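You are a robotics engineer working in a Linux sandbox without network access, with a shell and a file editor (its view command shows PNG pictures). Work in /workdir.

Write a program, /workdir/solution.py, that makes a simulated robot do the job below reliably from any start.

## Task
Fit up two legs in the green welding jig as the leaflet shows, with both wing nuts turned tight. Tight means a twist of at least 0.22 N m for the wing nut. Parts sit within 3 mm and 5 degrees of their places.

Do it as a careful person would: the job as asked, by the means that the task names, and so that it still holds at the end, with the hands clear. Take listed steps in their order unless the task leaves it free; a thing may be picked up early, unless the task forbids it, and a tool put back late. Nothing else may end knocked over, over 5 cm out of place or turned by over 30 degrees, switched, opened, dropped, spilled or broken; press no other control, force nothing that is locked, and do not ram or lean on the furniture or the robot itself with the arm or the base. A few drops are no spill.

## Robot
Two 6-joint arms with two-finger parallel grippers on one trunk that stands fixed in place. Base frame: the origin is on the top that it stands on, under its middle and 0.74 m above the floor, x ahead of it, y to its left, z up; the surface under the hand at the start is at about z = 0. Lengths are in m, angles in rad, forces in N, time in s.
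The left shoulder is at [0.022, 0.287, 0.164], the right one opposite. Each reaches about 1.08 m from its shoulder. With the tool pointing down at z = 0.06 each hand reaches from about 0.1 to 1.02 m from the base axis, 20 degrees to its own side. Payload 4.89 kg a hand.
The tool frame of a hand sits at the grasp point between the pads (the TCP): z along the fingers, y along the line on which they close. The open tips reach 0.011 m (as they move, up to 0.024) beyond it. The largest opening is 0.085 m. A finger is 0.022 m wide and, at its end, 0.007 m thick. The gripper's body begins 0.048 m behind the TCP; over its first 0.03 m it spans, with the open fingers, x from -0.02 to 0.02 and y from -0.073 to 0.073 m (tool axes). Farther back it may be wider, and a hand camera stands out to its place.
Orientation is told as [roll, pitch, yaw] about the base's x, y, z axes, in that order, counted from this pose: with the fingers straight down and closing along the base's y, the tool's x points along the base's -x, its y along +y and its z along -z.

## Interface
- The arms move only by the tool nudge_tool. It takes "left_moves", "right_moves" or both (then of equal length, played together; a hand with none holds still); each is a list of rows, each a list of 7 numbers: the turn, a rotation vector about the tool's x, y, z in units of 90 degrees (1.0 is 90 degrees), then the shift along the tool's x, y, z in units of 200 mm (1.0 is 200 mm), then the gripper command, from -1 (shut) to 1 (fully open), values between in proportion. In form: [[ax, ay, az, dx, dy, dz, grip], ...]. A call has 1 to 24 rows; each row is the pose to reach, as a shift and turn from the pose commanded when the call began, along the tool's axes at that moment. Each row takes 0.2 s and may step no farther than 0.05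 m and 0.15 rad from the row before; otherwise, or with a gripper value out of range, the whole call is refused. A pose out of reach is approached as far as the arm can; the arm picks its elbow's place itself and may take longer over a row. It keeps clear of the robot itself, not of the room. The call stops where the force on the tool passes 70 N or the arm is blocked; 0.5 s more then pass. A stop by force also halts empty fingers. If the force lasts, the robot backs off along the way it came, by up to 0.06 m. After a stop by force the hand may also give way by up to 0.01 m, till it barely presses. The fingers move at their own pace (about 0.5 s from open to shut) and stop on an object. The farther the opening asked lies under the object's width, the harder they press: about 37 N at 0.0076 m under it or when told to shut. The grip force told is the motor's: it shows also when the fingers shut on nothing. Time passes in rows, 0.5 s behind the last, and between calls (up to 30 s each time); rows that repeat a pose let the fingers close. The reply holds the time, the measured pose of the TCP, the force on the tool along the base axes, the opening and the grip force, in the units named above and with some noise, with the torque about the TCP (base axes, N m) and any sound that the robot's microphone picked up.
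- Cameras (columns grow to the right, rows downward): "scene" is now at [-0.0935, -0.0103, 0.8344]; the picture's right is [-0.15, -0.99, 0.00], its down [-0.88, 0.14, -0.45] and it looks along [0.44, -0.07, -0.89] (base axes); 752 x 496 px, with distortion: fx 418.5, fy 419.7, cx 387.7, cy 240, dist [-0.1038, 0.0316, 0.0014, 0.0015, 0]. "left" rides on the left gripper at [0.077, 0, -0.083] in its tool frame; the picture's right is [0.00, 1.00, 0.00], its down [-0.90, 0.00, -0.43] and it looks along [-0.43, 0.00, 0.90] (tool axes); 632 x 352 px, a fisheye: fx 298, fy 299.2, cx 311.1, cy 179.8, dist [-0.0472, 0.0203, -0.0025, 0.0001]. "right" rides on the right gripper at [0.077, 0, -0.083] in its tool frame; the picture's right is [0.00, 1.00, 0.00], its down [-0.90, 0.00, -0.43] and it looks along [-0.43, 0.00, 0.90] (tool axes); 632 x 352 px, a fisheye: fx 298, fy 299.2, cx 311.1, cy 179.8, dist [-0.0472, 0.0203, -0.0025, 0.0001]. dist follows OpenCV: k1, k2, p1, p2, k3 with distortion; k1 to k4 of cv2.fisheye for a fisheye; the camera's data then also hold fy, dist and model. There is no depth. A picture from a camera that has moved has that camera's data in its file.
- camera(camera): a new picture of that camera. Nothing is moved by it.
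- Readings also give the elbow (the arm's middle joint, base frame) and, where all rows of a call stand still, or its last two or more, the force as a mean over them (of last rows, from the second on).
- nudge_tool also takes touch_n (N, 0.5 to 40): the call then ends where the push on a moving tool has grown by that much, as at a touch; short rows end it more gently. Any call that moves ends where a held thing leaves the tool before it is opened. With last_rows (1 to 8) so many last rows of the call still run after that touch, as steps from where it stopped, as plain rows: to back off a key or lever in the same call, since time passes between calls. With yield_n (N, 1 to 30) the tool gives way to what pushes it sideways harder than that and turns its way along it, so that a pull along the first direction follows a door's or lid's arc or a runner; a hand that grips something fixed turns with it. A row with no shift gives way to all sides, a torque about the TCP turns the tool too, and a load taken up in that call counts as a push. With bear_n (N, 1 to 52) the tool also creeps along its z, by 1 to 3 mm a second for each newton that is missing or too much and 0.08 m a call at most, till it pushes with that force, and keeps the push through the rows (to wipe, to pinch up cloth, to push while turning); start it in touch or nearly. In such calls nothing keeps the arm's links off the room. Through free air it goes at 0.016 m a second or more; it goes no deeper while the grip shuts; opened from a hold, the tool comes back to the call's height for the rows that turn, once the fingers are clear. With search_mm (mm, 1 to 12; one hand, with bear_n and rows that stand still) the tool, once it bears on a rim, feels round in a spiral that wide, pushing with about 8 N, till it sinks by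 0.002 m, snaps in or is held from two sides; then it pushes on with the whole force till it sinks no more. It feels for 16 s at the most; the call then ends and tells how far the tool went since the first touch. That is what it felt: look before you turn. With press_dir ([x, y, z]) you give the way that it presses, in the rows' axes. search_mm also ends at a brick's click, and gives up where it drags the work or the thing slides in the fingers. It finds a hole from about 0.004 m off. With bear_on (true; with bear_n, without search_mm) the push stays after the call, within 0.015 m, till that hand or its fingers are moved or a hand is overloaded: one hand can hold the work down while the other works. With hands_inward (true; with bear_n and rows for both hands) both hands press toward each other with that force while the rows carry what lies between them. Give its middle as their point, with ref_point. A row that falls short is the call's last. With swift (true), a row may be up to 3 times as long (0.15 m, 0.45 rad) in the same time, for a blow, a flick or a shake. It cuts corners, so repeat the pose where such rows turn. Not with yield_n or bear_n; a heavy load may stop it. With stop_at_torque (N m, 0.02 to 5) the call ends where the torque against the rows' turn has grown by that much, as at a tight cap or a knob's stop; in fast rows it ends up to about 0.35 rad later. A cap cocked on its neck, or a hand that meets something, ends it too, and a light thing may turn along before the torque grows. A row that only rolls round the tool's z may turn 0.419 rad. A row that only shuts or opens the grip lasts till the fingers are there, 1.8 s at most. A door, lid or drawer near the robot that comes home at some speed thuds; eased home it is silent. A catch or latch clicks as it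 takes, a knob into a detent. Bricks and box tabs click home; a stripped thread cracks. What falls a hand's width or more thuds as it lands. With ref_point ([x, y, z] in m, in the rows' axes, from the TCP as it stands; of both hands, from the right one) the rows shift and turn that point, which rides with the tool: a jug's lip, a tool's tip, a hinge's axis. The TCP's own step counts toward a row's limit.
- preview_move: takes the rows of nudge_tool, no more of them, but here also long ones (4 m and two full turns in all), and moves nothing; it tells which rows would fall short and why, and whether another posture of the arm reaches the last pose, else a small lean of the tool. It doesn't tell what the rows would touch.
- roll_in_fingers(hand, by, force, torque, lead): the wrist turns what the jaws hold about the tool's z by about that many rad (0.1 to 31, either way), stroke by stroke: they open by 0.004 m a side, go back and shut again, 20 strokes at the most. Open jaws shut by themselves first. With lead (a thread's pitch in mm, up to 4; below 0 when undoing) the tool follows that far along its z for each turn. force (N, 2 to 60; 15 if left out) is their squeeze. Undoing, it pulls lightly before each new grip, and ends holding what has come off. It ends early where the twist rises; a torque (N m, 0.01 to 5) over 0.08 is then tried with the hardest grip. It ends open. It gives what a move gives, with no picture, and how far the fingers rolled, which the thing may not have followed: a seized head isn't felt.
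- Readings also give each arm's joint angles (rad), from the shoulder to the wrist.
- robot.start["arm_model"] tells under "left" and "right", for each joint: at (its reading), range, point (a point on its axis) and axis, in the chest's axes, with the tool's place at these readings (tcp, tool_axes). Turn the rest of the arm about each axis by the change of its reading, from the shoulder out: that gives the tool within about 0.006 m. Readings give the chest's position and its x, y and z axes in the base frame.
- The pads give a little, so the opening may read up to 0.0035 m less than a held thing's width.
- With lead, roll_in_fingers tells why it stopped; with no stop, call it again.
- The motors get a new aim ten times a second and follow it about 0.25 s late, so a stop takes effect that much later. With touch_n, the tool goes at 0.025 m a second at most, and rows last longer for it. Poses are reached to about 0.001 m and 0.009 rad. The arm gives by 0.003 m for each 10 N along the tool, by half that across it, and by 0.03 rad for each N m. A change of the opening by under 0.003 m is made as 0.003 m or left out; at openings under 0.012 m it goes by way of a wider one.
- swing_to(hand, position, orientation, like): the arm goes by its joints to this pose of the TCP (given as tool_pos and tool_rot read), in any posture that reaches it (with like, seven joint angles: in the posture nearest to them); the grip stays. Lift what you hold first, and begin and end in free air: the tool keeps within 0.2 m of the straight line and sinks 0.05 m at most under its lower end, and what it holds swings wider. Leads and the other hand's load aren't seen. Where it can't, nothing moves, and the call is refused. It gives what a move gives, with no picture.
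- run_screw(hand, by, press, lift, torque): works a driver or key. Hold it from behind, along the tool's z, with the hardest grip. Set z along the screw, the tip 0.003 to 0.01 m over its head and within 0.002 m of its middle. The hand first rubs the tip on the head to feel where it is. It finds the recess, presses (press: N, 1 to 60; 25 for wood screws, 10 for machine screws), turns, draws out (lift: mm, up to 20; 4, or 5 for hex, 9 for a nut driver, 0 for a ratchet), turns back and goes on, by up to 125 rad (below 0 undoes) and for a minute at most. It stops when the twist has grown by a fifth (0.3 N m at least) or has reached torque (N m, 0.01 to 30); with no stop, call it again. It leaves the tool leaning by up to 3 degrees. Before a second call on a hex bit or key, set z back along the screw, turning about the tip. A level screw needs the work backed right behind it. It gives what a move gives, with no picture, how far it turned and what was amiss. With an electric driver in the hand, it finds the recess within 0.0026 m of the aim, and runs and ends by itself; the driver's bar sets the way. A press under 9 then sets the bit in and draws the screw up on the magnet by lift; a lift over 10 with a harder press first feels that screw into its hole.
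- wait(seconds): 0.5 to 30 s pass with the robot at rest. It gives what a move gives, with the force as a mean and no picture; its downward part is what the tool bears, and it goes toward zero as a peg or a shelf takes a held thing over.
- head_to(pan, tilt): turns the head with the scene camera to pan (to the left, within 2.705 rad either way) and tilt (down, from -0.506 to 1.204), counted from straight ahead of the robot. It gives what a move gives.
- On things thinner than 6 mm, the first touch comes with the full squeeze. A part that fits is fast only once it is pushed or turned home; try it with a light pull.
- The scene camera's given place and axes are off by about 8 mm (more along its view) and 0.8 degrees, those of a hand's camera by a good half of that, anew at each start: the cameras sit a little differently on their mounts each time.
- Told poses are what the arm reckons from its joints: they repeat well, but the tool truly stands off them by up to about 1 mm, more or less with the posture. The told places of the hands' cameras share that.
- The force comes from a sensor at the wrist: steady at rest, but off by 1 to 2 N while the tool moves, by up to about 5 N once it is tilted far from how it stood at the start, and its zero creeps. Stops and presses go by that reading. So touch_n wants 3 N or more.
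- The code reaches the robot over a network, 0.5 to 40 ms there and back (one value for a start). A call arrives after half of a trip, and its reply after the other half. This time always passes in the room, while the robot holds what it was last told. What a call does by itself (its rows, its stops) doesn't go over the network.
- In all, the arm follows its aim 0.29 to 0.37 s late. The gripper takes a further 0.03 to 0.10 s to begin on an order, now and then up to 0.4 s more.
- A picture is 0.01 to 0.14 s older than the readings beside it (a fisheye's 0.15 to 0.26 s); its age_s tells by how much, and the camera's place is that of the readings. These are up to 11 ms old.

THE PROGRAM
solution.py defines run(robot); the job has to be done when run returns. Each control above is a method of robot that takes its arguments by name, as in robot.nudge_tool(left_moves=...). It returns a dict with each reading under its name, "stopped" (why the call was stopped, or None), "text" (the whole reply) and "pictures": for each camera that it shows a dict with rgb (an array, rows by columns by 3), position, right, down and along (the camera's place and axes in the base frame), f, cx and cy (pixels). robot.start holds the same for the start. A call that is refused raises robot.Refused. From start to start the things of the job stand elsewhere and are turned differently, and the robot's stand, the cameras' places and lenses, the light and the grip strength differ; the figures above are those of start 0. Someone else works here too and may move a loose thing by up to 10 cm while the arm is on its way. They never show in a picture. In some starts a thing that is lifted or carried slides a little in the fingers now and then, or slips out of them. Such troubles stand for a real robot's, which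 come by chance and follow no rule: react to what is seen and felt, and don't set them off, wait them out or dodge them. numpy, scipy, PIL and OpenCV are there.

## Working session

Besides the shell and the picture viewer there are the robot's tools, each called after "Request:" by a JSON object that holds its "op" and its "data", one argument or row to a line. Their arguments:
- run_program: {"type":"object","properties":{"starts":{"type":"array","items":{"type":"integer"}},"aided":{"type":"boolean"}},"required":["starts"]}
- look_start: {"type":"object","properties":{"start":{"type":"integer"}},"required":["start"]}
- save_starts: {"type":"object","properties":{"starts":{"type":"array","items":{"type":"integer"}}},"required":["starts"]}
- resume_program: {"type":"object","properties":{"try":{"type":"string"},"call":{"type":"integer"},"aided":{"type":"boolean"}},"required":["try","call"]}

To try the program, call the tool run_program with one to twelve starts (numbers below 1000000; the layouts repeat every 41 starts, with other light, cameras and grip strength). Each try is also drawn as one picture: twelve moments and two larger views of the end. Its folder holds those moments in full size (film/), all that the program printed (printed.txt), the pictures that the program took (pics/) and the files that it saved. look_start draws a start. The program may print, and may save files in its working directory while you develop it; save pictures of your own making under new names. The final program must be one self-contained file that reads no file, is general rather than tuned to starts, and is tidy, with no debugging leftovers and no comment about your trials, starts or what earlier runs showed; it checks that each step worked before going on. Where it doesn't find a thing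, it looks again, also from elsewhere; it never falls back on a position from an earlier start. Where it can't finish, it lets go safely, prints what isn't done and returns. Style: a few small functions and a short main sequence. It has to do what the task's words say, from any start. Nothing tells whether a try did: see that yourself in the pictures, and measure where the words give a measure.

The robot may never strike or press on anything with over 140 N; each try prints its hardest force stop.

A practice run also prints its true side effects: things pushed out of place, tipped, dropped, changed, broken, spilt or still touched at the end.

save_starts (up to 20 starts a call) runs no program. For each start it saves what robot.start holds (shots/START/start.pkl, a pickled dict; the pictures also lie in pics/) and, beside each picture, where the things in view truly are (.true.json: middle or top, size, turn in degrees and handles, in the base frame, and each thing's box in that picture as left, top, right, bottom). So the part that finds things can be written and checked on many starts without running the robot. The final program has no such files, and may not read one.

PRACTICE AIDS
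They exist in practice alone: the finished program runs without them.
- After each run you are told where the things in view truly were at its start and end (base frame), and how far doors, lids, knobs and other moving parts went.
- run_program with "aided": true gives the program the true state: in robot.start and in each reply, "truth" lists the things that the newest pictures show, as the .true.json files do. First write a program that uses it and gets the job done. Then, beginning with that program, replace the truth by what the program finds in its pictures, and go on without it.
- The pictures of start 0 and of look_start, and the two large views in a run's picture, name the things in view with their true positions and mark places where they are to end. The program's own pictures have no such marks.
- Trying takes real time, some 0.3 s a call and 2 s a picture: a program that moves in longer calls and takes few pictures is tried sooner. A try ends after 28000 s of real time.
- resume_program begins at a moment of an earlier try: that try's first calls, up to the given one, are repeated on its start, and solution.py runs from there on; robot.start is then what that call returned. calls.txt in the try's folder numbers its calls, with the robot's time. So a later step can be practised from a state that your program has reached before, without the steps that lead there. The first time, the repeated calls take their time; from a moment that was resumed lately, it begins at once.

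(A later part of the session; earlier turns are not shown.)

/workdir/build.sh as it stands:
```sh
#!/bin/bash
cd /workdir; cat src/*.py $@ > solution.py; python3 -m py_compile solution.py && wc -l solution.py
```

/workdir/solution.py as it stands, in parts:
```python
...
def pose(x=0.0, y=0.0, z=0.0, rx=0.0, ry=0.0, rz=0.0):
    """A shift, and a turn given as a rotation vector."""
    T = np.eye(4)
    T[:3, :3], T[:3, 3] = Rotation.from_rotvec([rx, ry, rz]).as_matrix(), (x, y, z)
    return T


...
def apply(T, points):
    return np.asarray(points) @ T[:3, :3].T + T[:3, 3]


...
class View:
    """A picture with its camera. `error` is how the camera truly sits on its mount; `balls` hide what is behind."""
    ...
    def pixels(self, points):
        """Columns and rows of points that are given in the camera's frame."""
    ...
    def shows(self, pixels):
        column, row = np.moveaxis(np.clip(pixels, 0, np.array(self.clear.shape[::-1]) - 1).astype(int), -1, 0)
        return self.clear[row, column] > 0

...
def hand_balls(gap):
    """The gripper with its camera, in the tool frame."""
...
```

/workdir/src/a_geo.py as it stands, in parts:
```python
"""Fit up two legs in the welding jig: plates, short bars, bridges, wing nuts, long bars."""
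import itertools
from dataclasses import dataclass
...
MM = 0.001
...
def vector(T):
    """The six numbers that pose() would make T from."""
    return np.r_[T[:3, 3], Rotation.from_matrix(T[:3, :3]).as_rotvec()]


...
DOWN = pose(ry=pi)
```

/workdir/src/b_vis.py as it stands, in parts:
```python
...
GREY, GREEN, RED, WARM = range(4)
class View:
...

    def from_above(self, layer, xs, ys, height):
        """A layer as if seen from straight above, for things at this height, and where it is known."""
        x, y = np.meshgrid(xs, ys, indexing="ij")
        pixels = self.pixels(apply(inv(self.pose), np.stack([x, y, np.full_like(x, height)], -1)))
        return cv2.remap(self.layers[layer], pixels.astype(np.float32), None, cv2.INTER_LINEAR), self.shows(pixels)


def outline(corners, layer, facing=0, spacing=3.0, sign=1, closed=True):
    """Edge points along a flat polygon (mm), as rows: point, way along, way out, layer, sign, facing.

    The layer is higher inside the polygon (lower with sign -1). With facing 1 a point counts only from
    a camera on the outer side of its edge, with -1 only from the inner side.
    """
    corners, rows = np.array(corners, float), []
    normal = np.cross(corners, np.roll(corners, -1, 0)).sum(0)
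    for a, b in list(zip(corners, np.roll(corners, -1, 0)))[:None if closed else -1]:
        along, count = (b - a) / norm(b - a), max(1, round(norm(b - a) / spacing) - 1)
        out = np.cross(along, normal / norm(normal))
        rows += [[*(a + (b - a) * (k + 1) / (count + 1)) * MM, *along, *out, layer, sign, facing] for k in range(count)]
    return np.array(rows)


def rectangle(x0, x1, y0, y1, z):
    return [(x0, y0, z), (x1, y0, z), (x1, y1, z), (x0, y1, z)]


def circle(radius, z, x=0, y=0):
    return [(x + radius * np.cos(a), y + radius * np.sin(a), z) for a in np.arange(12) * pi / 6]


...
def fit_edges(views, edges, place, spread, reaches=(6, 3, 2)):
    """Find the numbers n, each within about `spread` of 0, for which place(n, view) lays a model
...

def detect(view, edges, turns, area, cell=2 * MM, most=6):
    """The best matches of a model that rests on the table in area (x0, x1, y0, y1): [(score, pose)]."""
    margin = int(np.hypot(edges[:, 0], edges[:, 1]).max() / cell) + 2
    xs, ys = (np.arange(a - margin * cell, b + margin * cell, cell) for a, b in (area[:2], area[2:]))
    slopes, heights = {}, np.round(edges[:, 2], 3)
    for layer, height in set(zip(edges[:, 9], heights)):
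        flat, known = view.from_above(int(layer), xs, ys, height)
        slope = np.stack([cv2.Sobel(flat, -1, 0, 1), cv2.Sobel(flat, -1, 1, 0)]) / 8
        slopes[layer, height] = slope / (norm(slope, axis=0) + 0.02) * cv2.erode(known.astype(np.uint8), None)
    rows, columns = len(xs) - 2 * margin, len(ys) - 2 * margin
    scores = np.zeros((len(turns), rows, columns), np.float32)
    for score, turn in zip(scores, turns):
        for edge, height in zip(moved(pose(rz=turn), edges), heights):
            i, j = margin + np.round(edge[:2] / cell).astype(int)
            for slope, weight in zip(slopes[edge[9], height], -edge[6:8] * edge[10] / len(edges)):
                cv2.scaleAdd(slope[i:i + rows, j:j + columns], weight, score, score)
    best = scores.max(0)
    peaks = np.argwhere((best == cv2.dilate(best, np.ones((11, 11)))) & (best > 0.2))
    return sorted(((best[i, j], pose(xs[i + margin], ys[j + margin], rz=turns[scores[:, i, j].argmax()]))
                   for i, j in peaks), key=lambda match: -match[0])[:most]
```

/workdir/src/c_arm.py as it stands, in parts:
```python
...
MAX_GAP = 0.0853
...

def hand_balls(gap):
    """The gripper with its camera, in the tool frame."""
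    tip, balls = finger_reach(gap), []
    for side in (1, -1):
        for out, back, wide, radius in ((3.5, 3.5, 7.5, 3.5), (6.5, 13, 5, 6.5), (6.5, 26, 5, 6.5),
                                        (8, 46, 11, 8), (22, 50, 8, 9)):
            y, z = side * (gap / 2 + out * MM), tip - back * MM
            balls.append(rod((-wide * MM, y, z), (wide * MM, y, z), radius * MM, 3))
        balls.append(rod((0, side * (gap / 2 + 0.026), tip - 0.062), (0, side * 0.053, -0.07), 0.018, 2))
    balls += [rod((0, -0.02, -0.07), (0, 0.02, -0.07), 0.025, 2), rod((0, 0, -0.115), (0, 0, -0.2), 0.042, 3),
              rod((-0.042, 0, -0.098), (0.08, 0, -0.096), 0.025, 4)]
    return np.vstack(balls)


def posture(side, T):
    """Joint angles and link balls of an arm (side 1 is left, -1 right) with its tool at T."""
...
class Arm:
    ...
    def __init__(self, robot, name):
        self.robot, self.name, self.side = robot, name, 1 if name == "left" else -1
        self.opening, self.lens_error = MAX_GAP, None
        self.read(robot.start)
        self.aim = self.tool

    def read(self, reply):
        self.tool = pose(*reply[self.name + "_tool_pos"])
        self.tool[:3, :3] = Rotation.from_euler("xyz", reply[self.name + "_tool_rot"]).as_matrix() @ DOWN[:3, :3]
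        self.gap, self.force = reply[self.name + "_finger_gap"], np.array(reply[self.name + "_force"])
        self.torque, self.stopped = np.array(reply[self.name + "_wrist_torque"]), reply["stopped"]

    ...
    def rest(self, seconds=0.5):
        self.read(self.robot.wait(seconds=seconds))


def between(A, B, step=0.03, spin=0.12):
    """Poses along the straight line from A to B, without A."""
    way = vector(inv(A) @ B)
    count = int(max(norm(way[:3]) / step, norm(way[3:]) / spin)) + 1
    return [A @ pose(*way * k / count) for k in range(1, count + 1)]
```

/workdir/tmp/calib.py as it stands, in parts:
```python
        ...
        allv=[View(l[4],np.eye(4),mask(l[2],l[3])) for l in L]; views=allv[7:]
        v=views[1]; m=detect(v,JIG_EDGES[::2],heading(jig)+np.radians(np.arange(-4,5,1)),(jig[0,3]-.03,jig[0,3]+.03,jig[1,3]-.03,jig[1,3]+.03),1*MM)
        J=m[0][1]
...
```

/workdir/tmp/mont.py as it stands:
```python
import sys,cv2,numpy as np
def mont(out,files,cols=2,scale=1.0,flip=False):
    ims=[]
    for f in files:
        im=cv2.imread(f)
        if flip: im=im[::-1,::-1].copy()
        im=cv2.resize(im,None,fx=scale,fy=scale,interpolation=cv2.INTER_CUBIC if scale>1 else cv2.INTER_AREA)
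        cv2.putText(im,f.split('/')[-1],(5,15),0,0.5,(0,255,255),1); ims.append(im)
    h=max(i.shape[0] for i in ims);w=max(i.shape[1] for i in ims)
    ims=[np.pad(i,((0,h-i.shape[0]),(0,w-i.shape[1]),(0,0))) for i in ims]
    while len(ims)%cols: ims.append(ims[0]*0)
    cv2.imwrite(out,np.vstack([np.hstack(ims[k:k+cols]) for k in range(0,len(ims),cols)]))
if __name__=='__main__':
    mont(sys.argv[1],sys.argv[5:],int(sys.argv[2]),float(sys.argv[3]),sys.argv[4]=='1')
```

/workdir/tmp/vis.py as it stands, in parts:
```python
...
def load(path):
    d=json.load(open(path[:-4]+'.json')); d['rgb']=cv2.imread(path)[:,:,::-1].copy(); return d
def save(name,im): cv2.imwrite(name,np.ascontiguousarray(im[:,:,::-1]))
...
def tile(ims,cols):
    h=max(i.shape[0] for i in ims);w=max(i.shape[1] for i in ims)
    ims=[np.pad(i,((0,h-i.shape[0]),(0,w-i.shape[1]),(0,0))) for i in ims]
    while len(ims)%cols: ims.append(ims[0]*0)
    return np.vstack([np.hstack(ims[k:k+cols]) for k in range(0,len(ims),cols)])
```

```bash
cd /workdir/tmp; cat > crops.py <<'E'
import sys; sys.path.insert(0,'/workdir')
from solution import *
from vis import tile,save
cal=pickle.load(open('calib.pkl','rb'))
def views(s):
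    f=f'../runs/009_start{s}/log.pkl'; log,jig,truth=pickle.load(open(f,'rb')); V=[]
    for l in log[1:]:
        b=hand_balls(l[3]); b=b[b[:,2]>-0.075]
        V.append(View(l[4],cal[f,l[1]][0],np.c_[apply(l[2],b[:,:3]),b[:,3]]))
    return V,truth,cal[f,'left'][1],log
if __name__=='__main__':
    ims=[]
    for s in sys.argv[2:]:
        V,truth,J,_=views(s)
        t=[t for t in truth if t['name']==sys.argv[1]][0]; c=np.array(t['centre'])
        ok=[v for v in V if v.shows(v.pixels(apply(inv(v.pose),c)))]
        ok.sort(key=lambda v:norm(v.pose[:3,3]-c))
        for v in ok[:6]:
            p=v.pixels(apply(inv(v.pose),c)); h=int(max(t['size'])*.6*300/norm(v.pose[:3,3]-c))+10
            im=cv2.getRectSubPix(v.lens['rgb'],(2*h,2*h),tuple(map(float,p))); ims.append(cv2.resize(im,(260,260),interpolation=cv2.INTER_CUBIC))
        while len(ims)%6: ims.append(ims[0]*0)
    save('a.png',tile(ims,6))
E
python3 crops.py 'plate stand' 1 6; cp a.png b.png; python3 crops.py 'post block' 1 6; cp a.png c.png;  python3 crops.py 'wing nut' 1 6; python3 mont.py a.png 1 1 0 b.png c.png a.png
```

```text
(no output)
```

View /workdir/tmp/a.png

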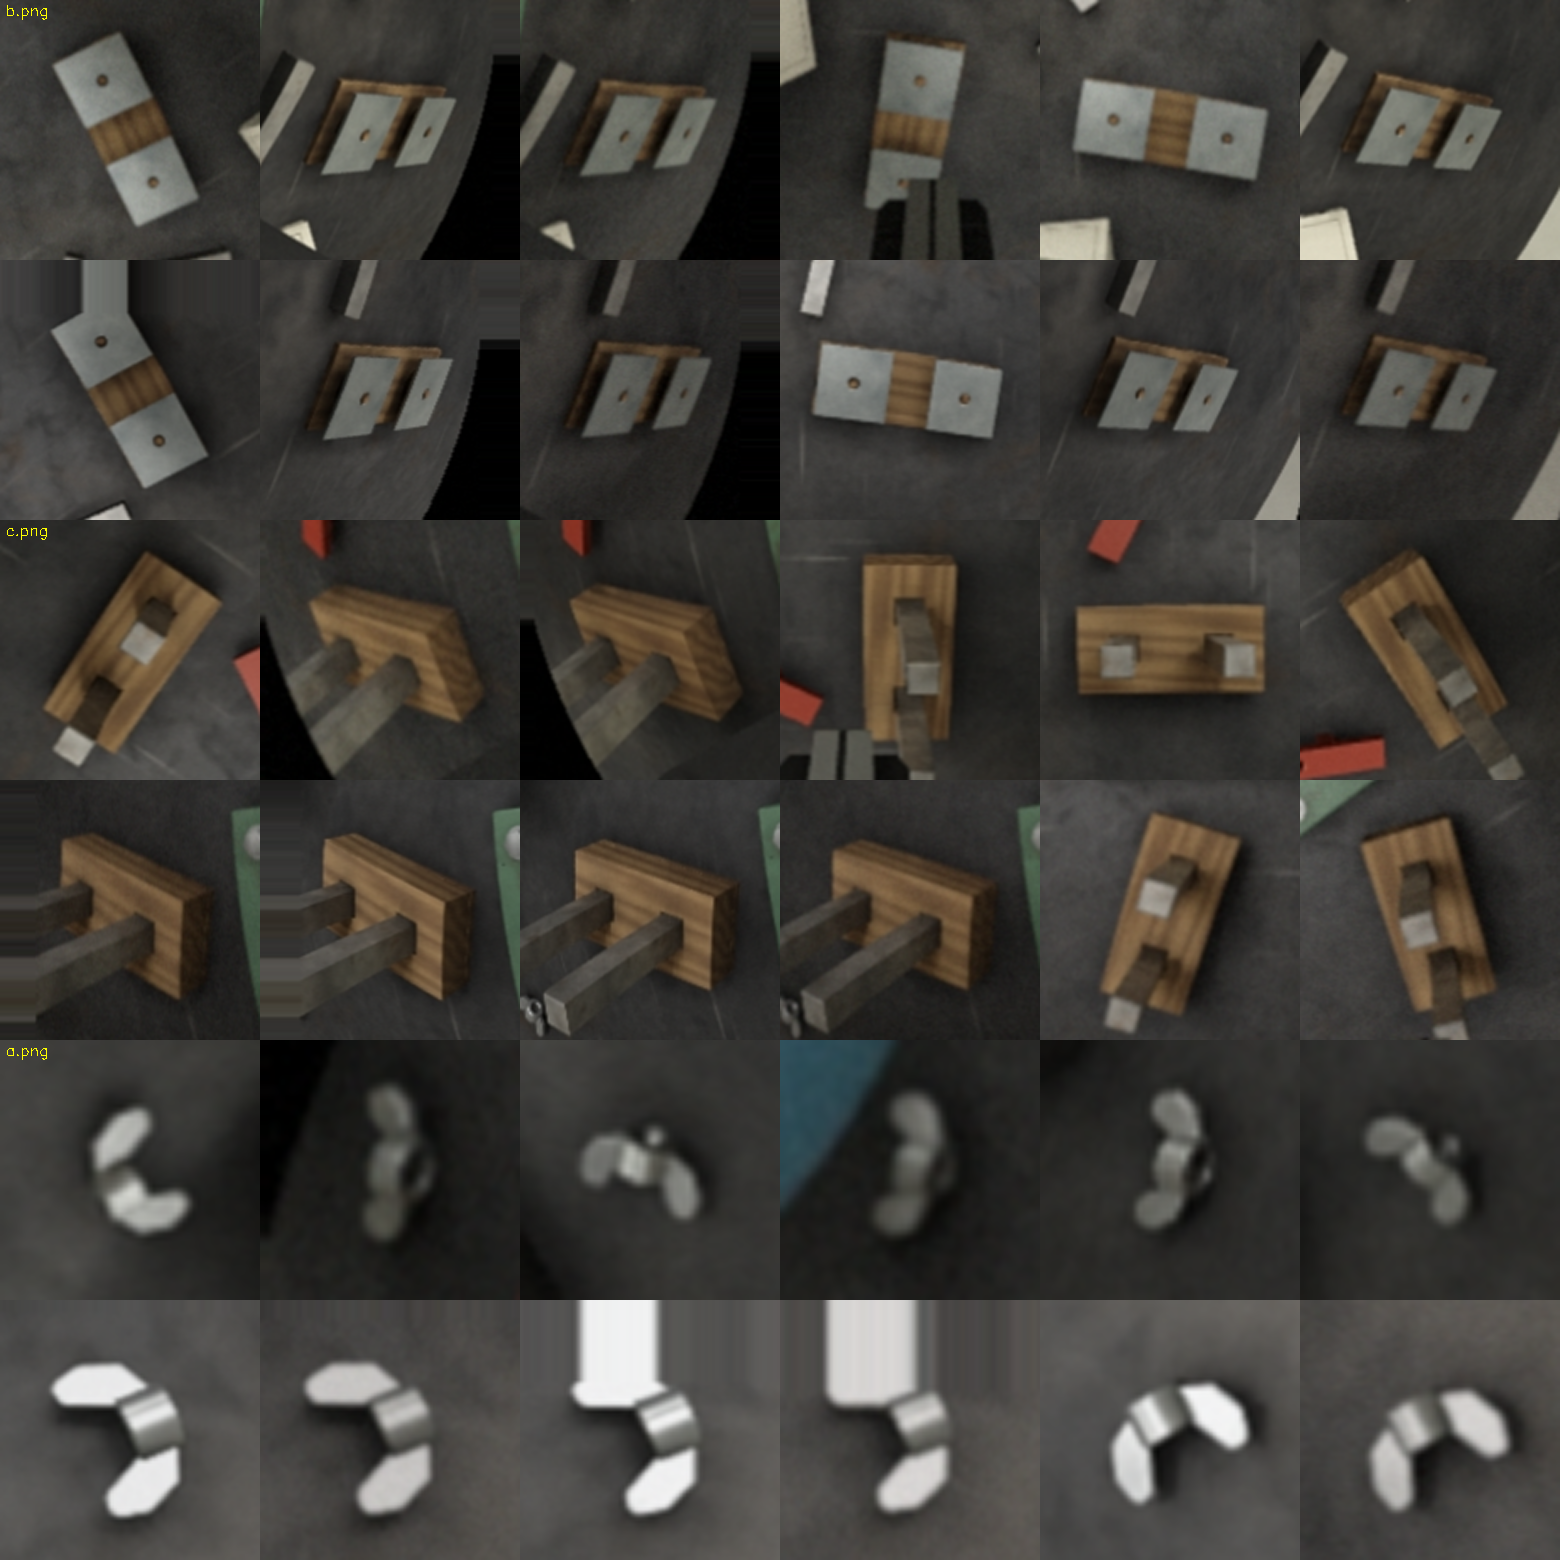

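```bash
cd /workdir && python3 - <<'E'
s=open('src/b_vis.py').read()
a=s.index('    def from_above'); b=s.index('def outline')
s=s[:a]+'''    def slopes(self, layer, xs, ys, height):
        """The edges of a layer as seen from above, for things at this height, and how well each spot is seen."""
        x, y = np.meshgrid(xs, ys, indexing="ij")
        points = apply(inv(self.pose), np.stack([x, y, np.full_like(x, height)], -1))
        pixels = self.pixels(points)
        flat = cv2.remap(self.layers[layer], pixels.astype(np.float32), None, cv2.INTER_LINEAR)
        slope = np.stack([cv2.Sobel(flat, -1, 0, 1), cv2.Sobel(flat, -1, 1, 0)]) / 8
        steep = (self.pose[2, 3] - height) / norm(points, axis=-1)
        return slope / (norm(slope, axis=0) + 0.03), cv2.erode(self.shows(pixels).astype(np.uint8), None) * steep ** 6


'''+s[b:]
s=s.replace('def detect(view, edges','def detect(views, edges')
a=s.index('        flat, known = view.from_above'); b=s.index('    rows, columns = len(xs)')
s=s[:a]+'''        seen = [view.slopes(int(layer), xs, ys, height) for view in views]
        mean = sum(slope * weight for slope, weight in seen) / (sum(weight for _, weight in seen) + 0.005)
        slopes[layer, height] = mean.astype(np.float32)
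'''+s[b:]
open('src/b_vis.py','w').write(s)
E
cat > src/d_model.py <<'E'


# ---------------------------------------------------------------- the jig and its parts

def jig_edges():
    edges = [outline(rectangle(-77.3, 77.3, -154.8, 154.8, 12), GREEN, -1, 8)]
    for s in (1, -1):
        edges += [outline(rectangle(-13.5, 24.5, 58 * s, 96 * s, 24), RED, -1, 4),
                  outline(rectangle(-46, -25.2, 31.8 * s, 48.4 * s, 24), RED, 0, 5),
                  outline(rectangle(34.4, 51.1, 107.6 * s, 128.4 * s, 24), RED, 0, 5)]
    return np.vstack(edges)


def face(length, width, z, layer, **options):
    return outline(rectangle(-length / 2, length / 2, -width / 2, width / 2, z), layer, **options)


JIG_EDGES = jig_edges()
WING = [(8, 3), (16, 6), (20, 15), (18.6, 21.5), (15.5, 23.3), (12.5, 22), (7.5, 12)]
MODELS = {
    "fixing plate": (np.vstack([face(56, 56, 21, GREY, spacing=5)]), 4),
    "short bar": (np.vstack([face(77, 16, 16, GREY, spacing=4)]), 2),
    "clamp bridge": (np.vstack([face(120, 22, 20, RED, spacing=5)]), 2),
    "post block": (np.vstack([face(120, 56, 28, WARM, spacing=6)]), 2),
    "long bar": (np.vstack([face(16, 16, 125, GREY, spacing=2.5)]), 4),
    "wing nut": (np.vstack([outline([(s * r, h - 12, 10) for r, h in WING], GREY, closed=False, spacing=2) for s in (1, -1)]), 1),
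}
E
./build.sh dev/base.py; cd tmp; sed -i 's/m=detect(v,/m=detect([v],/' calib.py; python3 calib.py | head -16 | cut -c1-110; cat > det.py <<'E'
from crops import *
import time
for s in (1,5,6,7,9,12,16,27):
    V,truth,J,log=views(s)
    V=[v for v,l in zip(V,log[1:]) if l[0]=='survey']
    for name,(e,sym) in MODELS.items():
        t=time.time()
        m=detect(V,e,np.radians(np.arange(0,360/sym,6)),(0,.62,-.65,.6),most=6)
        o=[]
        for sc,T in m:
            d=min([(norm(T[:2,3]-t['centre'][:2]),t['yaw']) for t in truth if t['name']==name]+[(9,0)])
            o.append(f"{sc:.2f}"+(f"[{d[0]*1000:.0f}]" if d[0]<.01 else f"({T[0,3]:.2f},{T[1,3]:.2f})"))
        print(s,name,*o,round(time.time()-t,1))
E
python3 det.py
```

```text
360 solution.py
009_start1/ left [ 0.9  2.8 -2.6  0.  -5.9 -1.1] [286.7   0.3  -1.3] 0.95 [0.27 0.13 0.31] [ 0.2  0.2 -0.1  0.
009_start1/ right [ 4.9  6.3  0.3  1.6 -2.9 -1.3] [285.8   0.7  -2.1] 0.93 [0.35 0.23 0.4 ] [-0.1  0.4 -0.1  1
009_start12 left [ 0.6  3.8 -1.8 -1.4  4.1  5.1] [337.6 149.1  -0.8] 0.94 [0.13 0.24 0.24] [-0.1 -0.3 -0.2 -1.
009_start12 right [  0.5   0.3 -11.4  -1.   15.2  -0.7] [336.7 148.8   0.5] 0.9 [0.16 0.12 0.16] [-0.   0.5  0
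009_start16 left [-0.3  3.9  6.1  3.1  5.  -0.3] [238.3 -50.2  -0.6] 0.94 [0.11 0.18 0.44] [-0.  -0.3 -0.  -1.
009_start16 right [-0.1  2.   2.9  0.9 -1.2 -3.5] [238.6 -49.9  -0.6] 0.95 [0.1  0.2  0.19] [-0.1  0.   0.   0
009_start27 left [-2.3  0.6 -0.8 -0.6  0.2 -8.5] [237.6 -99.9  -1.3] 0.94 [0.01 0.1  0.2 ] [-0.2 -0.1 -0.  -0.
009_start27 right [ 0.8  3.3  5.1 -1.9  3.   3.2] [238.4 -99.8  -1.1] 0.96 [0.2  0.26 0.12] [-0.1 -0.2 -0.  -1
009_start5/ left [ 0.1  0.6 -2.9 -8.7  6.4  2. ] [286.9 -99.6  -0.3] 0.94 [0.08 0.14 0.26] [ 0.2  0.2 -0.1  0.
009_start5/ right [ 1.4 -3.1 -4.4 -3.3  4.  -4. ] [ 287.  -100.9   -0.4] 0.96 [0.32 0.26 0.28] [ 0.4  0.6 -0.1
009_start6/ left [-0.5  1.8 -5.4 -1.1  3.2 10. ] [337.7  49.3  -1.7] 0.95 [0.1  0.3  0.36] [ 0.4 -0.2 -0.1 -0.
009_start6/ right [-2.1  3.1 -6.6 -8.4  7.4  0.3] [337.3  47.5   0.3] 0.93 [0.14 0.17 0.44] [-0.3 -0.2 -0.1 -0
009_start7/ left [ 3.3 -1.1 -0.8 -0.9  2.4  8.4] [286.3   0.6  -1.4] 0.93 [0.16 0.04 0.32] [ 0.1 -0.1 -0.  -0.
009_start7/ right [ 2.6 -1.4 -1.7 -1.1 -0.6 -2.8] [287.3   0.6  -2. ] 0.92 [0.15 0.07 0.35] [-0.1  0.1 -0.   0
009_start9/ left [ 1.6  1.2 -0.6 -0.7  1.6 -5.4] [ 336.6 -149.4    0.1] 0.92 [0.07 0.13 0.34] [ 0.1  0.1  0.1 
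009_start9/ right [ 5.4 -3.3 -1.5  8.4  3.4 -0.5] [ 337.6 -148.7   -0. ] 0.94 [0.23 0.36 0.46] [ 0.6  0.7 -0.1
1 fixing plate 0.89[0] 0.84[1] 0.60(0.39,-0.31) 0.52(0.39,-0.25) 0.48(0.39,-0.29) 0.45(0.37,0.29) 0.9
1 short bar 0.92[1] 0.91[2] 0.88[1] 0.86(0.18,0.38) 0.67(0.22,-0.01) 0.66(0.29,-0.64) 0.7
1 clamp bridge 0.87[4] 0.85[2] 0.50(0.37,-0.28) 0.45(0.33,-0.32) 0.44(0.41,-0.28) 0.40(0.07,-0.10) 0.8
1 post block 0.81[1] 0.47(0.39,-0.31) 0.42(0.07,-0.16) 0.40(0.28,-0.28) 0.39(0.10,-0.15) 0.38(0.27,-0.31) 0.6
1 long bar 0.84[2] 0.84[1] 0.67(0.52,-0.55) 0.58(0.49,-0.55) 0.58(0.18,-0.56) 0.54(0.33,-0.55) 0.4
1 wing nut 0.89[3] 0.88[3] 0.59(0.23,-0.14) 0.58(0.35,-0.14) 0.58(0.22,-0.00) 0.55(0.33,0.18) 0.7
5 fixing plate 0.91[1] 0.86[1] 0.50(0.41,-0.31) 0.49(0.42,-0.25) 0.44(0.41,-0.28) 0.42(0.21,-0.45) 0.7
5 short bar 0.91[1] 0.91[1] 0.90[1] 0.88[2] 0.62(0.35,-0.22) 0.60(0.22,-0.11) 0.7
5 clamp bridge 0.87[2] 0.87[1] 0.56(0.20,-0.16) 0.46(0.40,-0.27) 0.35(0.29,-0.18) 0.35(0.43,-0.28) 0.6
5 post block 0.72[2] 0.43(0.21,-0.41) 0.41(0.24,-0.41) 0.41(0.14,-0.16) 0.39(0.15,-0.19) 0.39(0.43,-0.24) 0.5
5 long bar 0.81[1] 0.80[2] 0.50(0.54,-0.34) 0.47(0.11,0.36) 0.47(0.22,0.43) 0.46(0.00,0.02) 0.6
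5 wing nut 0.89[1] 0.88[2] 0.59(0.35,-0.24) 0.56(0.23,-0.25) 0.56(0.10,0.17) 0.56(0.22,-0.11) 0.6
6 fixing plate 0.89[1] 0.85[0] 0.47(0.32,-0.17) 0.46(0.40,0.34) 0.44(0.30,-0.23) 0.44(0.31,-0.20) 0.9
6 short bar 0.92[1] 0.91[0] 0.88[2] 0.88[2] 0.63(0.27,0.04) 0.60(0.41,-0.07) 0.7
6 clamp bridge 0.88[1] 0.88[1] 0.54(0.42,0.15) 0.40(0.29,-0.19) 0.40(0.32,-0.21) 0.35(0.30,0.04) 0.8
6 post block 0.76[1] 0.44(0.32,-0.16) 0.43(0.18,-0.11) 0.42(0.15,-0.12) 0.42(0.46,0.10) 0.37(0.48,0.13) 0.7
6 long bar 0.90[1] 0.88[2] 0.60(0.16,-0.53) 0.57(0.55,-0.53) 0.54(0.22,-0.53) 0.49(0.14,-0.53) 0.3
6 wing nut 0.91[3] 0.89[3] 0.57(0.29,-0.10) 0.57(0.13,0.32) 0.56(0.40,-0.09) 0.56(0.27,0.04) 0.6
7 fixing plate 0.89[2] 0.84[2] 0.53(0.35,-0.33) 0.48(0.37,-0.26) 0.44(0.36,-0.30) 0.43(0.40,0.21) 0.5
7 short bar 0.92[2] 0.90[1] 0.88[2] 0.87[2] 0.66(0.18,-0.65) 0.64(0.22,-0.64) 0.6
7 clamp bridge 0.87[3] 0.87[1] 0.45(0.38,-0.30) 0.44(0.34,-0.29) 0.38(0.29,-0.23) 0.36(0.22,-0.01) 0.8
7 post block 0.78[2] 0.48(0.37,-0.26) 0.43(0.35,-0.33) 0.41(0.17,0.04) 0.40(0.23,-0.19) 0.40(0.16,0.01) 0.6
7 long bar 0.86[1] 0.85[0] 0.68(0.52,-0.55) 0.60(0.49,-0.55) 0.59(0.19,-0.56) 0.54(0.33,-0.55) 0.5
7 wing nut 0.89[2] 0.85[2] 0.58(0.35,-0.14) 0.56(0.23,-0.14) 0.50(0.20,-0.38) 0.50(0.53,-0.65) 0.7
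9 fixing plate 0.88[2] 0.85[2] 0.50(0.50,-0.25) 0.41(0.50,-0.31) 0.40(0.50,-0.28) 0.40(0.14,-0.20) 0.5
9 short bar 0.92[1] 0.92[1] 0.92[1] 0.91[0] 0.63(0.41,-0.26) 0.63(0.59,-0.37) 0.6
9 clamp bridge 0.88[2] 0.86[1] 0.48(0.48,-0.28) 0.44(0.17,-0.22) 0.35(0.30,-0.15) 0.35(0.34,-0.23) 0.7
9 post block 0.65[1] 0.44(0.30,-0.38) 0.42(0.14,-0.16) 0.42(0.17,-0.15) 0.39(0.32,-0.41) 0.32(0.50,-0.32) 0.6
9 long bar 0.86[2] 0.76[2] 0.50(0.48,0.45) 0.47(0.13,0.51) 0.45(0.46,0.45) 0.44(0.62,-0.35) 0.4
9 wing nut 0.89[2] 0.80(0.15,-0.51) 0.59(0.40,-0.29) 0.57(0.29,-0.29) 0.55(0.27,-0.15) 0.53(0.28,0.20) 0.8
12 fixing plate 0.89[0] 0.87[2] 0.58(0.35,-0.14) 0.54(0.35,-0.08) 0.43(0.35,0.38) 0.40(0.35,-0.11) 0.3
12 short bar 0.89[1] 0.88[0] 0.88[2] 0.82[1] 0.62(0.27,0.14) 0.59(0.41,0.26) 0.5
12 clamp bridge 0.89[1] 0.88[1] 0.47(0.33,-0.11) 0.37(0.37,-0.11) 0.34(0.37,0.26) 0.34(0.38,0.23) 0.6
12 post block 0.79[2] 0.47(0.35,-0.07) 0.41(0.44,0.08) 0.41(0.35,-0.15) 0.39(0.54,-0.14) 0.38(0.53,-0.18) 0.6
12 long bar 0.87[2] 0.83[3] 0.61(0.52,-0.61) 0.58(0.39,0.46) 0.56(0.22,0.46) 0.55(0.19,-0.46) 0.4
12 wing nut 0.89[1] 0.88[2] 0.64(0.26,0.01) 0.61(0.26,0.03) 0.59(0.40,0.01) 0.57(0.27,0.15) 0.6
16 fixing plate 0.89[1] 0.86[1] 0.49(0.08,-0.06) 0.48(0.29,-0.40) 0.43(0.26,-0.34) 0.43(0.27,-0.38) 0.6
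16 short bar 0.90[1] 0.90[0] 0.89[2] 0.88[2] 0.65(0.28,-0.34) 0.65(0.17,-0.06) 1.0
16 clamp bridge 0.84[1] 0.84[1] 0.43(0.29,-0.36) 0.41(0.08,-0.16) 0.36(0.24,-0.13) 0.35(0.26,0.02) 1.2
16 post block 0.71[1] 0.42(0.26,-0.33) 0.41(0.11,-0.10) 0.40(0.08,-0.10) 0.38(0.19,-0.24) 0.35(0.19,-0.27) 0.8
16 long bar 0.91[1] 0.90[1] 0.49(0.55,0.29) 0.49(0.11,-0.35) 0.48(0.29,-0.36) 0.48(0.12,0.35) 0.4
16 wing nut 0.90[3] 0.87[1] 0.61(0.24,0.37) 0.61(0.30,-0.19) 0.59(0.17,-0.05) 0.57(0.07,0.26) 0.7
27 fixing plate 0.91[1] 0.87[1] 0.61(0.38,-0.30) 0.55(0.37,-0.24) 0.47(0.38,-0.28) 0.44(0.34,0.13) 0.5
27 short bar 0.92[1] 0.91[1] 0.91[1] 0.90[1] 0.66(0.17,-0.11) 0.64(0.31,-0.21) 0.5
27 clamp bridge 0.90[2] 0.88[1] 0.51(0.36,-0.27) 0.47(0.39,-0.27) 0.41(0.27,-0.38) 0.38(0.24,-0.18) 0.8
27 post block 0.80(0.37,-0.27) 0.43(0.27,-0.47) 0.41(0.21,-0.35) 0.41(0.23,-0.32) 0.40(0.30,-0.48) 0.27(0.34,-0.24) 0.9
27 long bar 0.87[1] 0.79[1] 0.51(0.49,-0.62) 0.49(0.46,0.48) 0.47(0.28,-0.35) 0.47(0.51,0.20) 0.6
27 wing nut 0.89[0] 0.88[1] 0.61(0.30,-0.24) 0.60(0.17,-0.10) 0.60(0.02,0.14) 0.58(0.19,-0.25) 0.6
```

```bash
cd /workdir
cat > src/d_model.py <<'E'


# ---------------------------------------------------------------- the jig and its parts (figures in mm)

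def box(x0, x1, y0, y1, z0, z1, turn=np.eye(4)):
    """A box as the pose of its middle and its half sizes."""
    low, high = np.array([x0, y0, z0]) * MM, np.array([x1, y1, z1]) * MM
    return turn @ pose(*(low + high) / 2), (high - low) / 2


def block(length, width, height):
    return box(-length / 2, length / 2, -width / 2, width / 2, 0, height)


def face(length, width, z, layer, spacing):
    return outline(rectangle(-length / 2, length / 2, -width / 2, width / 2, z), layer, spacing=spacing)


def spot(x=0, y=0, z=0, degrees=0):
    return pose(x * MM, y * MM, z * MM, rz=np.radians(degrees))


def jig_edges():
    edges = [outline(rectangle(-77.3, 77.3, -154.8, 154.8, 12), GREEN, -1, 8)]
    for s in (1, -1):
        edges += [outline(rectangle(-13.5, 24.5, 58 * s, 96 * s, 24), RED, -1, 4),
                  outline(rectangle(-46, -25.2, 31.8 * s, 48.4 * s, 24), RED, 0, 5),
                  outline(rectangle(34.4, 51.1, 107.6 * s, 128.4 * s, 24), RED, 0, 5)]
    return np.vstack(edges)


def wing_edges():
    wing = [(8, 3), (16, 6), (20, 15), (18.6, 21.5), (15.5, 23.3), (12.5, 22), (7.5, 12)]
    return np.vstack([outline([(h - 12, s * r, 10) for r, h in wing], GREY, 0, 2, closed=False) for s in (1, -1)])


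@dataclass(eq=False)
class Rest:
    """A way of lying: the thing's pose over its spot on the table, its look, and its equal turns in a full one."""
    pose: np.ndarray
    edges: np.ndarray
    turns: int


@dataclass(eq=False)
class Grip:
    """The point to pinch with y along the closing line, the width there, and how far the tips go beyond it."""
    frame: np.ndarray
    width: float
    bite: float
    places: bool = True


@dataclass(eq=False)
class Kind:
    """A thing's frame is at the middle of its underside as it stands in the jig."""
    name: str
    count: int
    boxes: list
    rests: list
    grips: tuple = ()


@dataclass(eq=False)
class Thing:
    kind: Kind
    rest: Rest
    pose: np.ndarray


UPRIGHT = np.eye(4)
JIG = Kind("jig", 1, [block(155, 310, 12), box(-50, 56, -133, 133, 0, 57)], [Rest(UPRIGHT, jig_edges(), 1)])
LEAFLET = Kind("leaflet", 1, [box(0, 60, -212, 212, 0, 300, pose(ry=0.47)), box(110, 200, -212, 212, 0, 220)],
               [Rest(UPRIGHT, outline([(50, 210, 98), (0, 210, 0), (0, -210, 0), (50, -210, 98)], GREY, 0, 16,
                                      closed=False), 1)])
STAND = Kind("plate stand", 1, [block(150, 60, 8), block(110, 20, 23)], [])
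BLOCK = Kind("post block", 1, [block(120, 56, 28)], [Rest(UPRIGHT, face(120, 56, 28, WARM, 6), 2)])
PLATE = Kind("fixing plate", 2, [block(56, 56, 3)],
             [Rest(spot(z=z), face(56, 56, z + 3, GREY, 5), 4) for z in (18, 0)],
             tuple(Grip(spot(z=1.5, degrees=turn), 56 * MM, 4.5 * MM) for turn in (0, 90)))
SHORT_BAR = Kind("short bar", 4, [block(77, 16, 16)], [Rest(UPRIGHT, face(77, 16, 16, GREY, 4), 2)],
                 (*(Grip(spot(x, z=8), 16 * MM, 3.5 * MM, x == 0) for x in (0, 22, -22)),
                  Grip(spot(z=8, degrees=90), 77 * MM, 5 * MM, False)))
BRIDGE = Kind("clamp bridge", 2, [block(120, 22, 20)], [Rest(UPRIGHT, face(120, 22, 20, RED, 5), 2)],
              tuple(Grip(spot(x, z=16.5), 22 * MM, 4.5 * MM, x == 0) for x in (0, 22, -22, 42, -42)))
NUT = Kind("wing nut", 2, [block(17, 17, 12), box(-3, 3, -20, 20, 3, 23.5)],
           [Rest(spot(-12, z=8.4) @ pose(ry=pi / 2), wing_edges(), 1),
            Rest(UPRIGHT, np.vstack([outline(circle(8.2, 11), GREY), outline(circle(4, 11), GREY, sign=-1)]), 2)],
           (Grip(spot(z=7, degrees=90), 16.8 * MM, 4 * MM), Grip(spot(z=15), 40 * MM, 6 * MM, False),
            Grip(spot(z=9) @ pose(rx=pi / 2), 20 * MM, 6 * MM, False)))
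LONG_BAR = Kind("long bar", 2, [block(16, 16, 120)],
                [*(Rest(spot(z=z), face(16, 16, z + 120, GREY, 2.5), 4) for z in (5, 0)),
                 Rest(spot(-60, z=8) @ pose(ry=pi / 2), face(120, 16, 16, GREY, 4), 2)],
                tuple(Grip(spot(z=106, degrees=turn), 16 * MM, 12 * MM) for turn in (0, 90)))

STEPS = [*((PLATE, spot(5.5, 77 * s, 24)) for s in (1, -1)),
         *((SHORT_BAR, place) for s in (1, -1) for place in (spot(-6, 40 * s, 24), spot(42.5, 88.5 * s, 24, 90))),
         *((BRIDGE, spot(5.5, 77 * s, 27, 45 * s)) for s in (1, -1)),
         *((NUT, spot(5.5, 77 * s, 47)) for s in (1, -1)),
         *((LONG_BAR, spot(42.5, 40 * s, 24)) for s in (1, -1))]
E
python3 - <<'E'
s=open('/workdir/src/c_arm.py').read()
s=s.replace('''        self.opening, self.lens_error = MAX_GAP, None
''','''        self.opening, self.lens_error, self.jig, self.load = MAX_GAP, np.eye(4), None, np.zeros((0, 4))
        self.park = pose(0.42, 0.47 * self.side, 0.37) @ DOWN
''')
s=s.replace('''        self.read(self.robot.wait(seconds=seconds))
''','''        self.read(self.robot.wait(seconds=seconds))

    def look(self):
        self.rest()
        fingers = hand_balls(self.gap)
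        return View(self.robot.camera(camera=self.name)["pictures"][self.name], self.lens_error,
                    placed(self.tool, fingers[fingers[:, 2] > -0.075]))
''')
s=s.replace('''def hand_balls(gap):''','''def placed(T, balls):
    return np.c_[apply(T, balls[:, :3]), balls[:, 3]]


@functools.cache
def hand_balls(gap):''')
s+='''

def swing(side, A, B):
    """Poses from A to B that take the wrist round the arm's base and keep the last joint within its range."""
    def polar(T):
        x, y, _ = T[:3, 3] - 0.242 * T[:3, 2] - (0.06, 0.42 * side, 0)
        angle = np.arctan2(y, x)
        return np.array([np.hypot(x, y), angle, T[2, 3], posture(side, T)[0][5], *(pose(rz=-angle) @ T)[:3, 2]])

    a, b, poses = polar(A), polar(B), []
    count = int(max(norm(vector(inv(A) @ B)[:3]) / 0.036, (abs(b - a)[[1, 3]].sum() + norm((b - a)[4:])) / 0.13)) + 1
    for radius, angle, z, roll, *way in np.linspace(a, b, count + 1)[1:-1]:
        lean = Rotation.align_vectors([way], [(0, 0, -1)])[0].as_rotvec()
        T = pose(0.06, 0.42 * side, rz=angle) @ pose(radius, 0, 0, *lean) @ DOWN @ pose(z=0.242)
        T[2, 3] = z
        poses.append(T @ pose(rz=side * (roll - posture(side, T)[0][5])))
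    return [*poses, B]
'''
open('/workdir/src/c_arm.py','w').write(s)
s=open('/workdir/src/a_geo.py').read()
s=s.replace('import itertools','import functools\nimport itertools')
open('/workdir/src/a_geo.py','w').write(s)
E
./build.sh dev/base.py; cd tmp; cat > t.py <<'E'
from crops import *
import time
T=pose(.4,.1,.2)@DOWN
for side in(1,-1): print(posture(side,T)[0][5],posture(side,T@pose(rz=.1))[0][5])
t=time.time()
for i in range(1000): posture(1,T)
print('posture ms',time.time()-t); t=time.time()
for i in range(1000): pose(1,2,3,rz=.3)
print('pose ms',time.time()-t)
for s in (1,5,6,7,9,12,16,27):
    V,truth,J,log=views(s)
    V=[v for v,l in zip(V,log[1:]) if l[0]=='survey']
    t=time.time(); e=LEAFLET.rests[0].edges
    m=detect(V,e,np.radians(np.arange(-40,41,1.5)),(.3,.7,-.4,.4),4*MM,most=3)
    tr=[t for t in truth if t['name']=='leaflet'][0]
    Tt=pose(*tr['centre'][:2],rz=np.radians(tr['yaw']+90))
    T0=m[0][1]
    n,sup=fit_edges(V,e,lambda n,v:inv(v.pose)@T0@pose(*n),np.array([.01,.01,.0001,.0001,.1,.03]))
    print(s,[round(float(x[0]),2) for x in m],vector(inv(Tt)@T0)[[0,1,5]],vector(inv(Tt)@T0@pose(*n)),sup,round(time.time()-t,1))
E
python3 t.py
```

```text
463 solution.py
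0.4640144798349328 0.3640144798349328
0.7743332444001494 0.8743332444001494
posture ms 0.29268383979797363
pose ms 0.007773876190185547
1 [0.57, 0.29, 0.27] [-0.0973 -0.0002  0.0175] [-0.0961 -0.0002  0.      0.0001 -0.0112  0.0052] 0.958656330749354 0.9
5 [0.55, 0.29, 0.24] [-0.098  -0.0003 -0.0087] [-0.0958  0.0004  0.     -0.     -0.006  -0.0051] 0.9085872576177285 0.9
6 [0.56, 0.29, 0.29] [-0.0922 -0.0004  0.    ] [-0.0937 -0.0018  0.      0.     -0.0209 -0.0001] 0.8664772727272727 1.1
7 [0.57, 0.28, 0.27] [-0.096  -0.003   0.0087] [-0.0952 -0.0005  0.      0.0001 -0.0148  0.0046] 0.895 1.1
9 [0.52, 0.28, 0.26] [-0.0941 -0.0024 -0.0087] [-0.0946  0.0013  0.     -0.0001 -0.0186 -0.0008] 0.915341604000662 1.1
12 [0.54, 0.27, 0.26] [-0.0948 -0.0035  0.0262] [-0.0946 -0.0025  0.      0.0002 -0.0127  0.0103] 0.8622754491017964 1.0
16 [0.56, 0.27, 0.27] [-0.0951  0.001  -0.0175] [-0.0935  0.0003  0.     -0.0001 -0.014  -0.008 ] 0.8974358974358975 0.9
27 [0.57, 0.31, 0.29] [-0.095  -0.0003  0.0175] [-0.0953 -0.0012  0.      0.     -0.0053  0.0094] 0.9219143576826196 0.9
```

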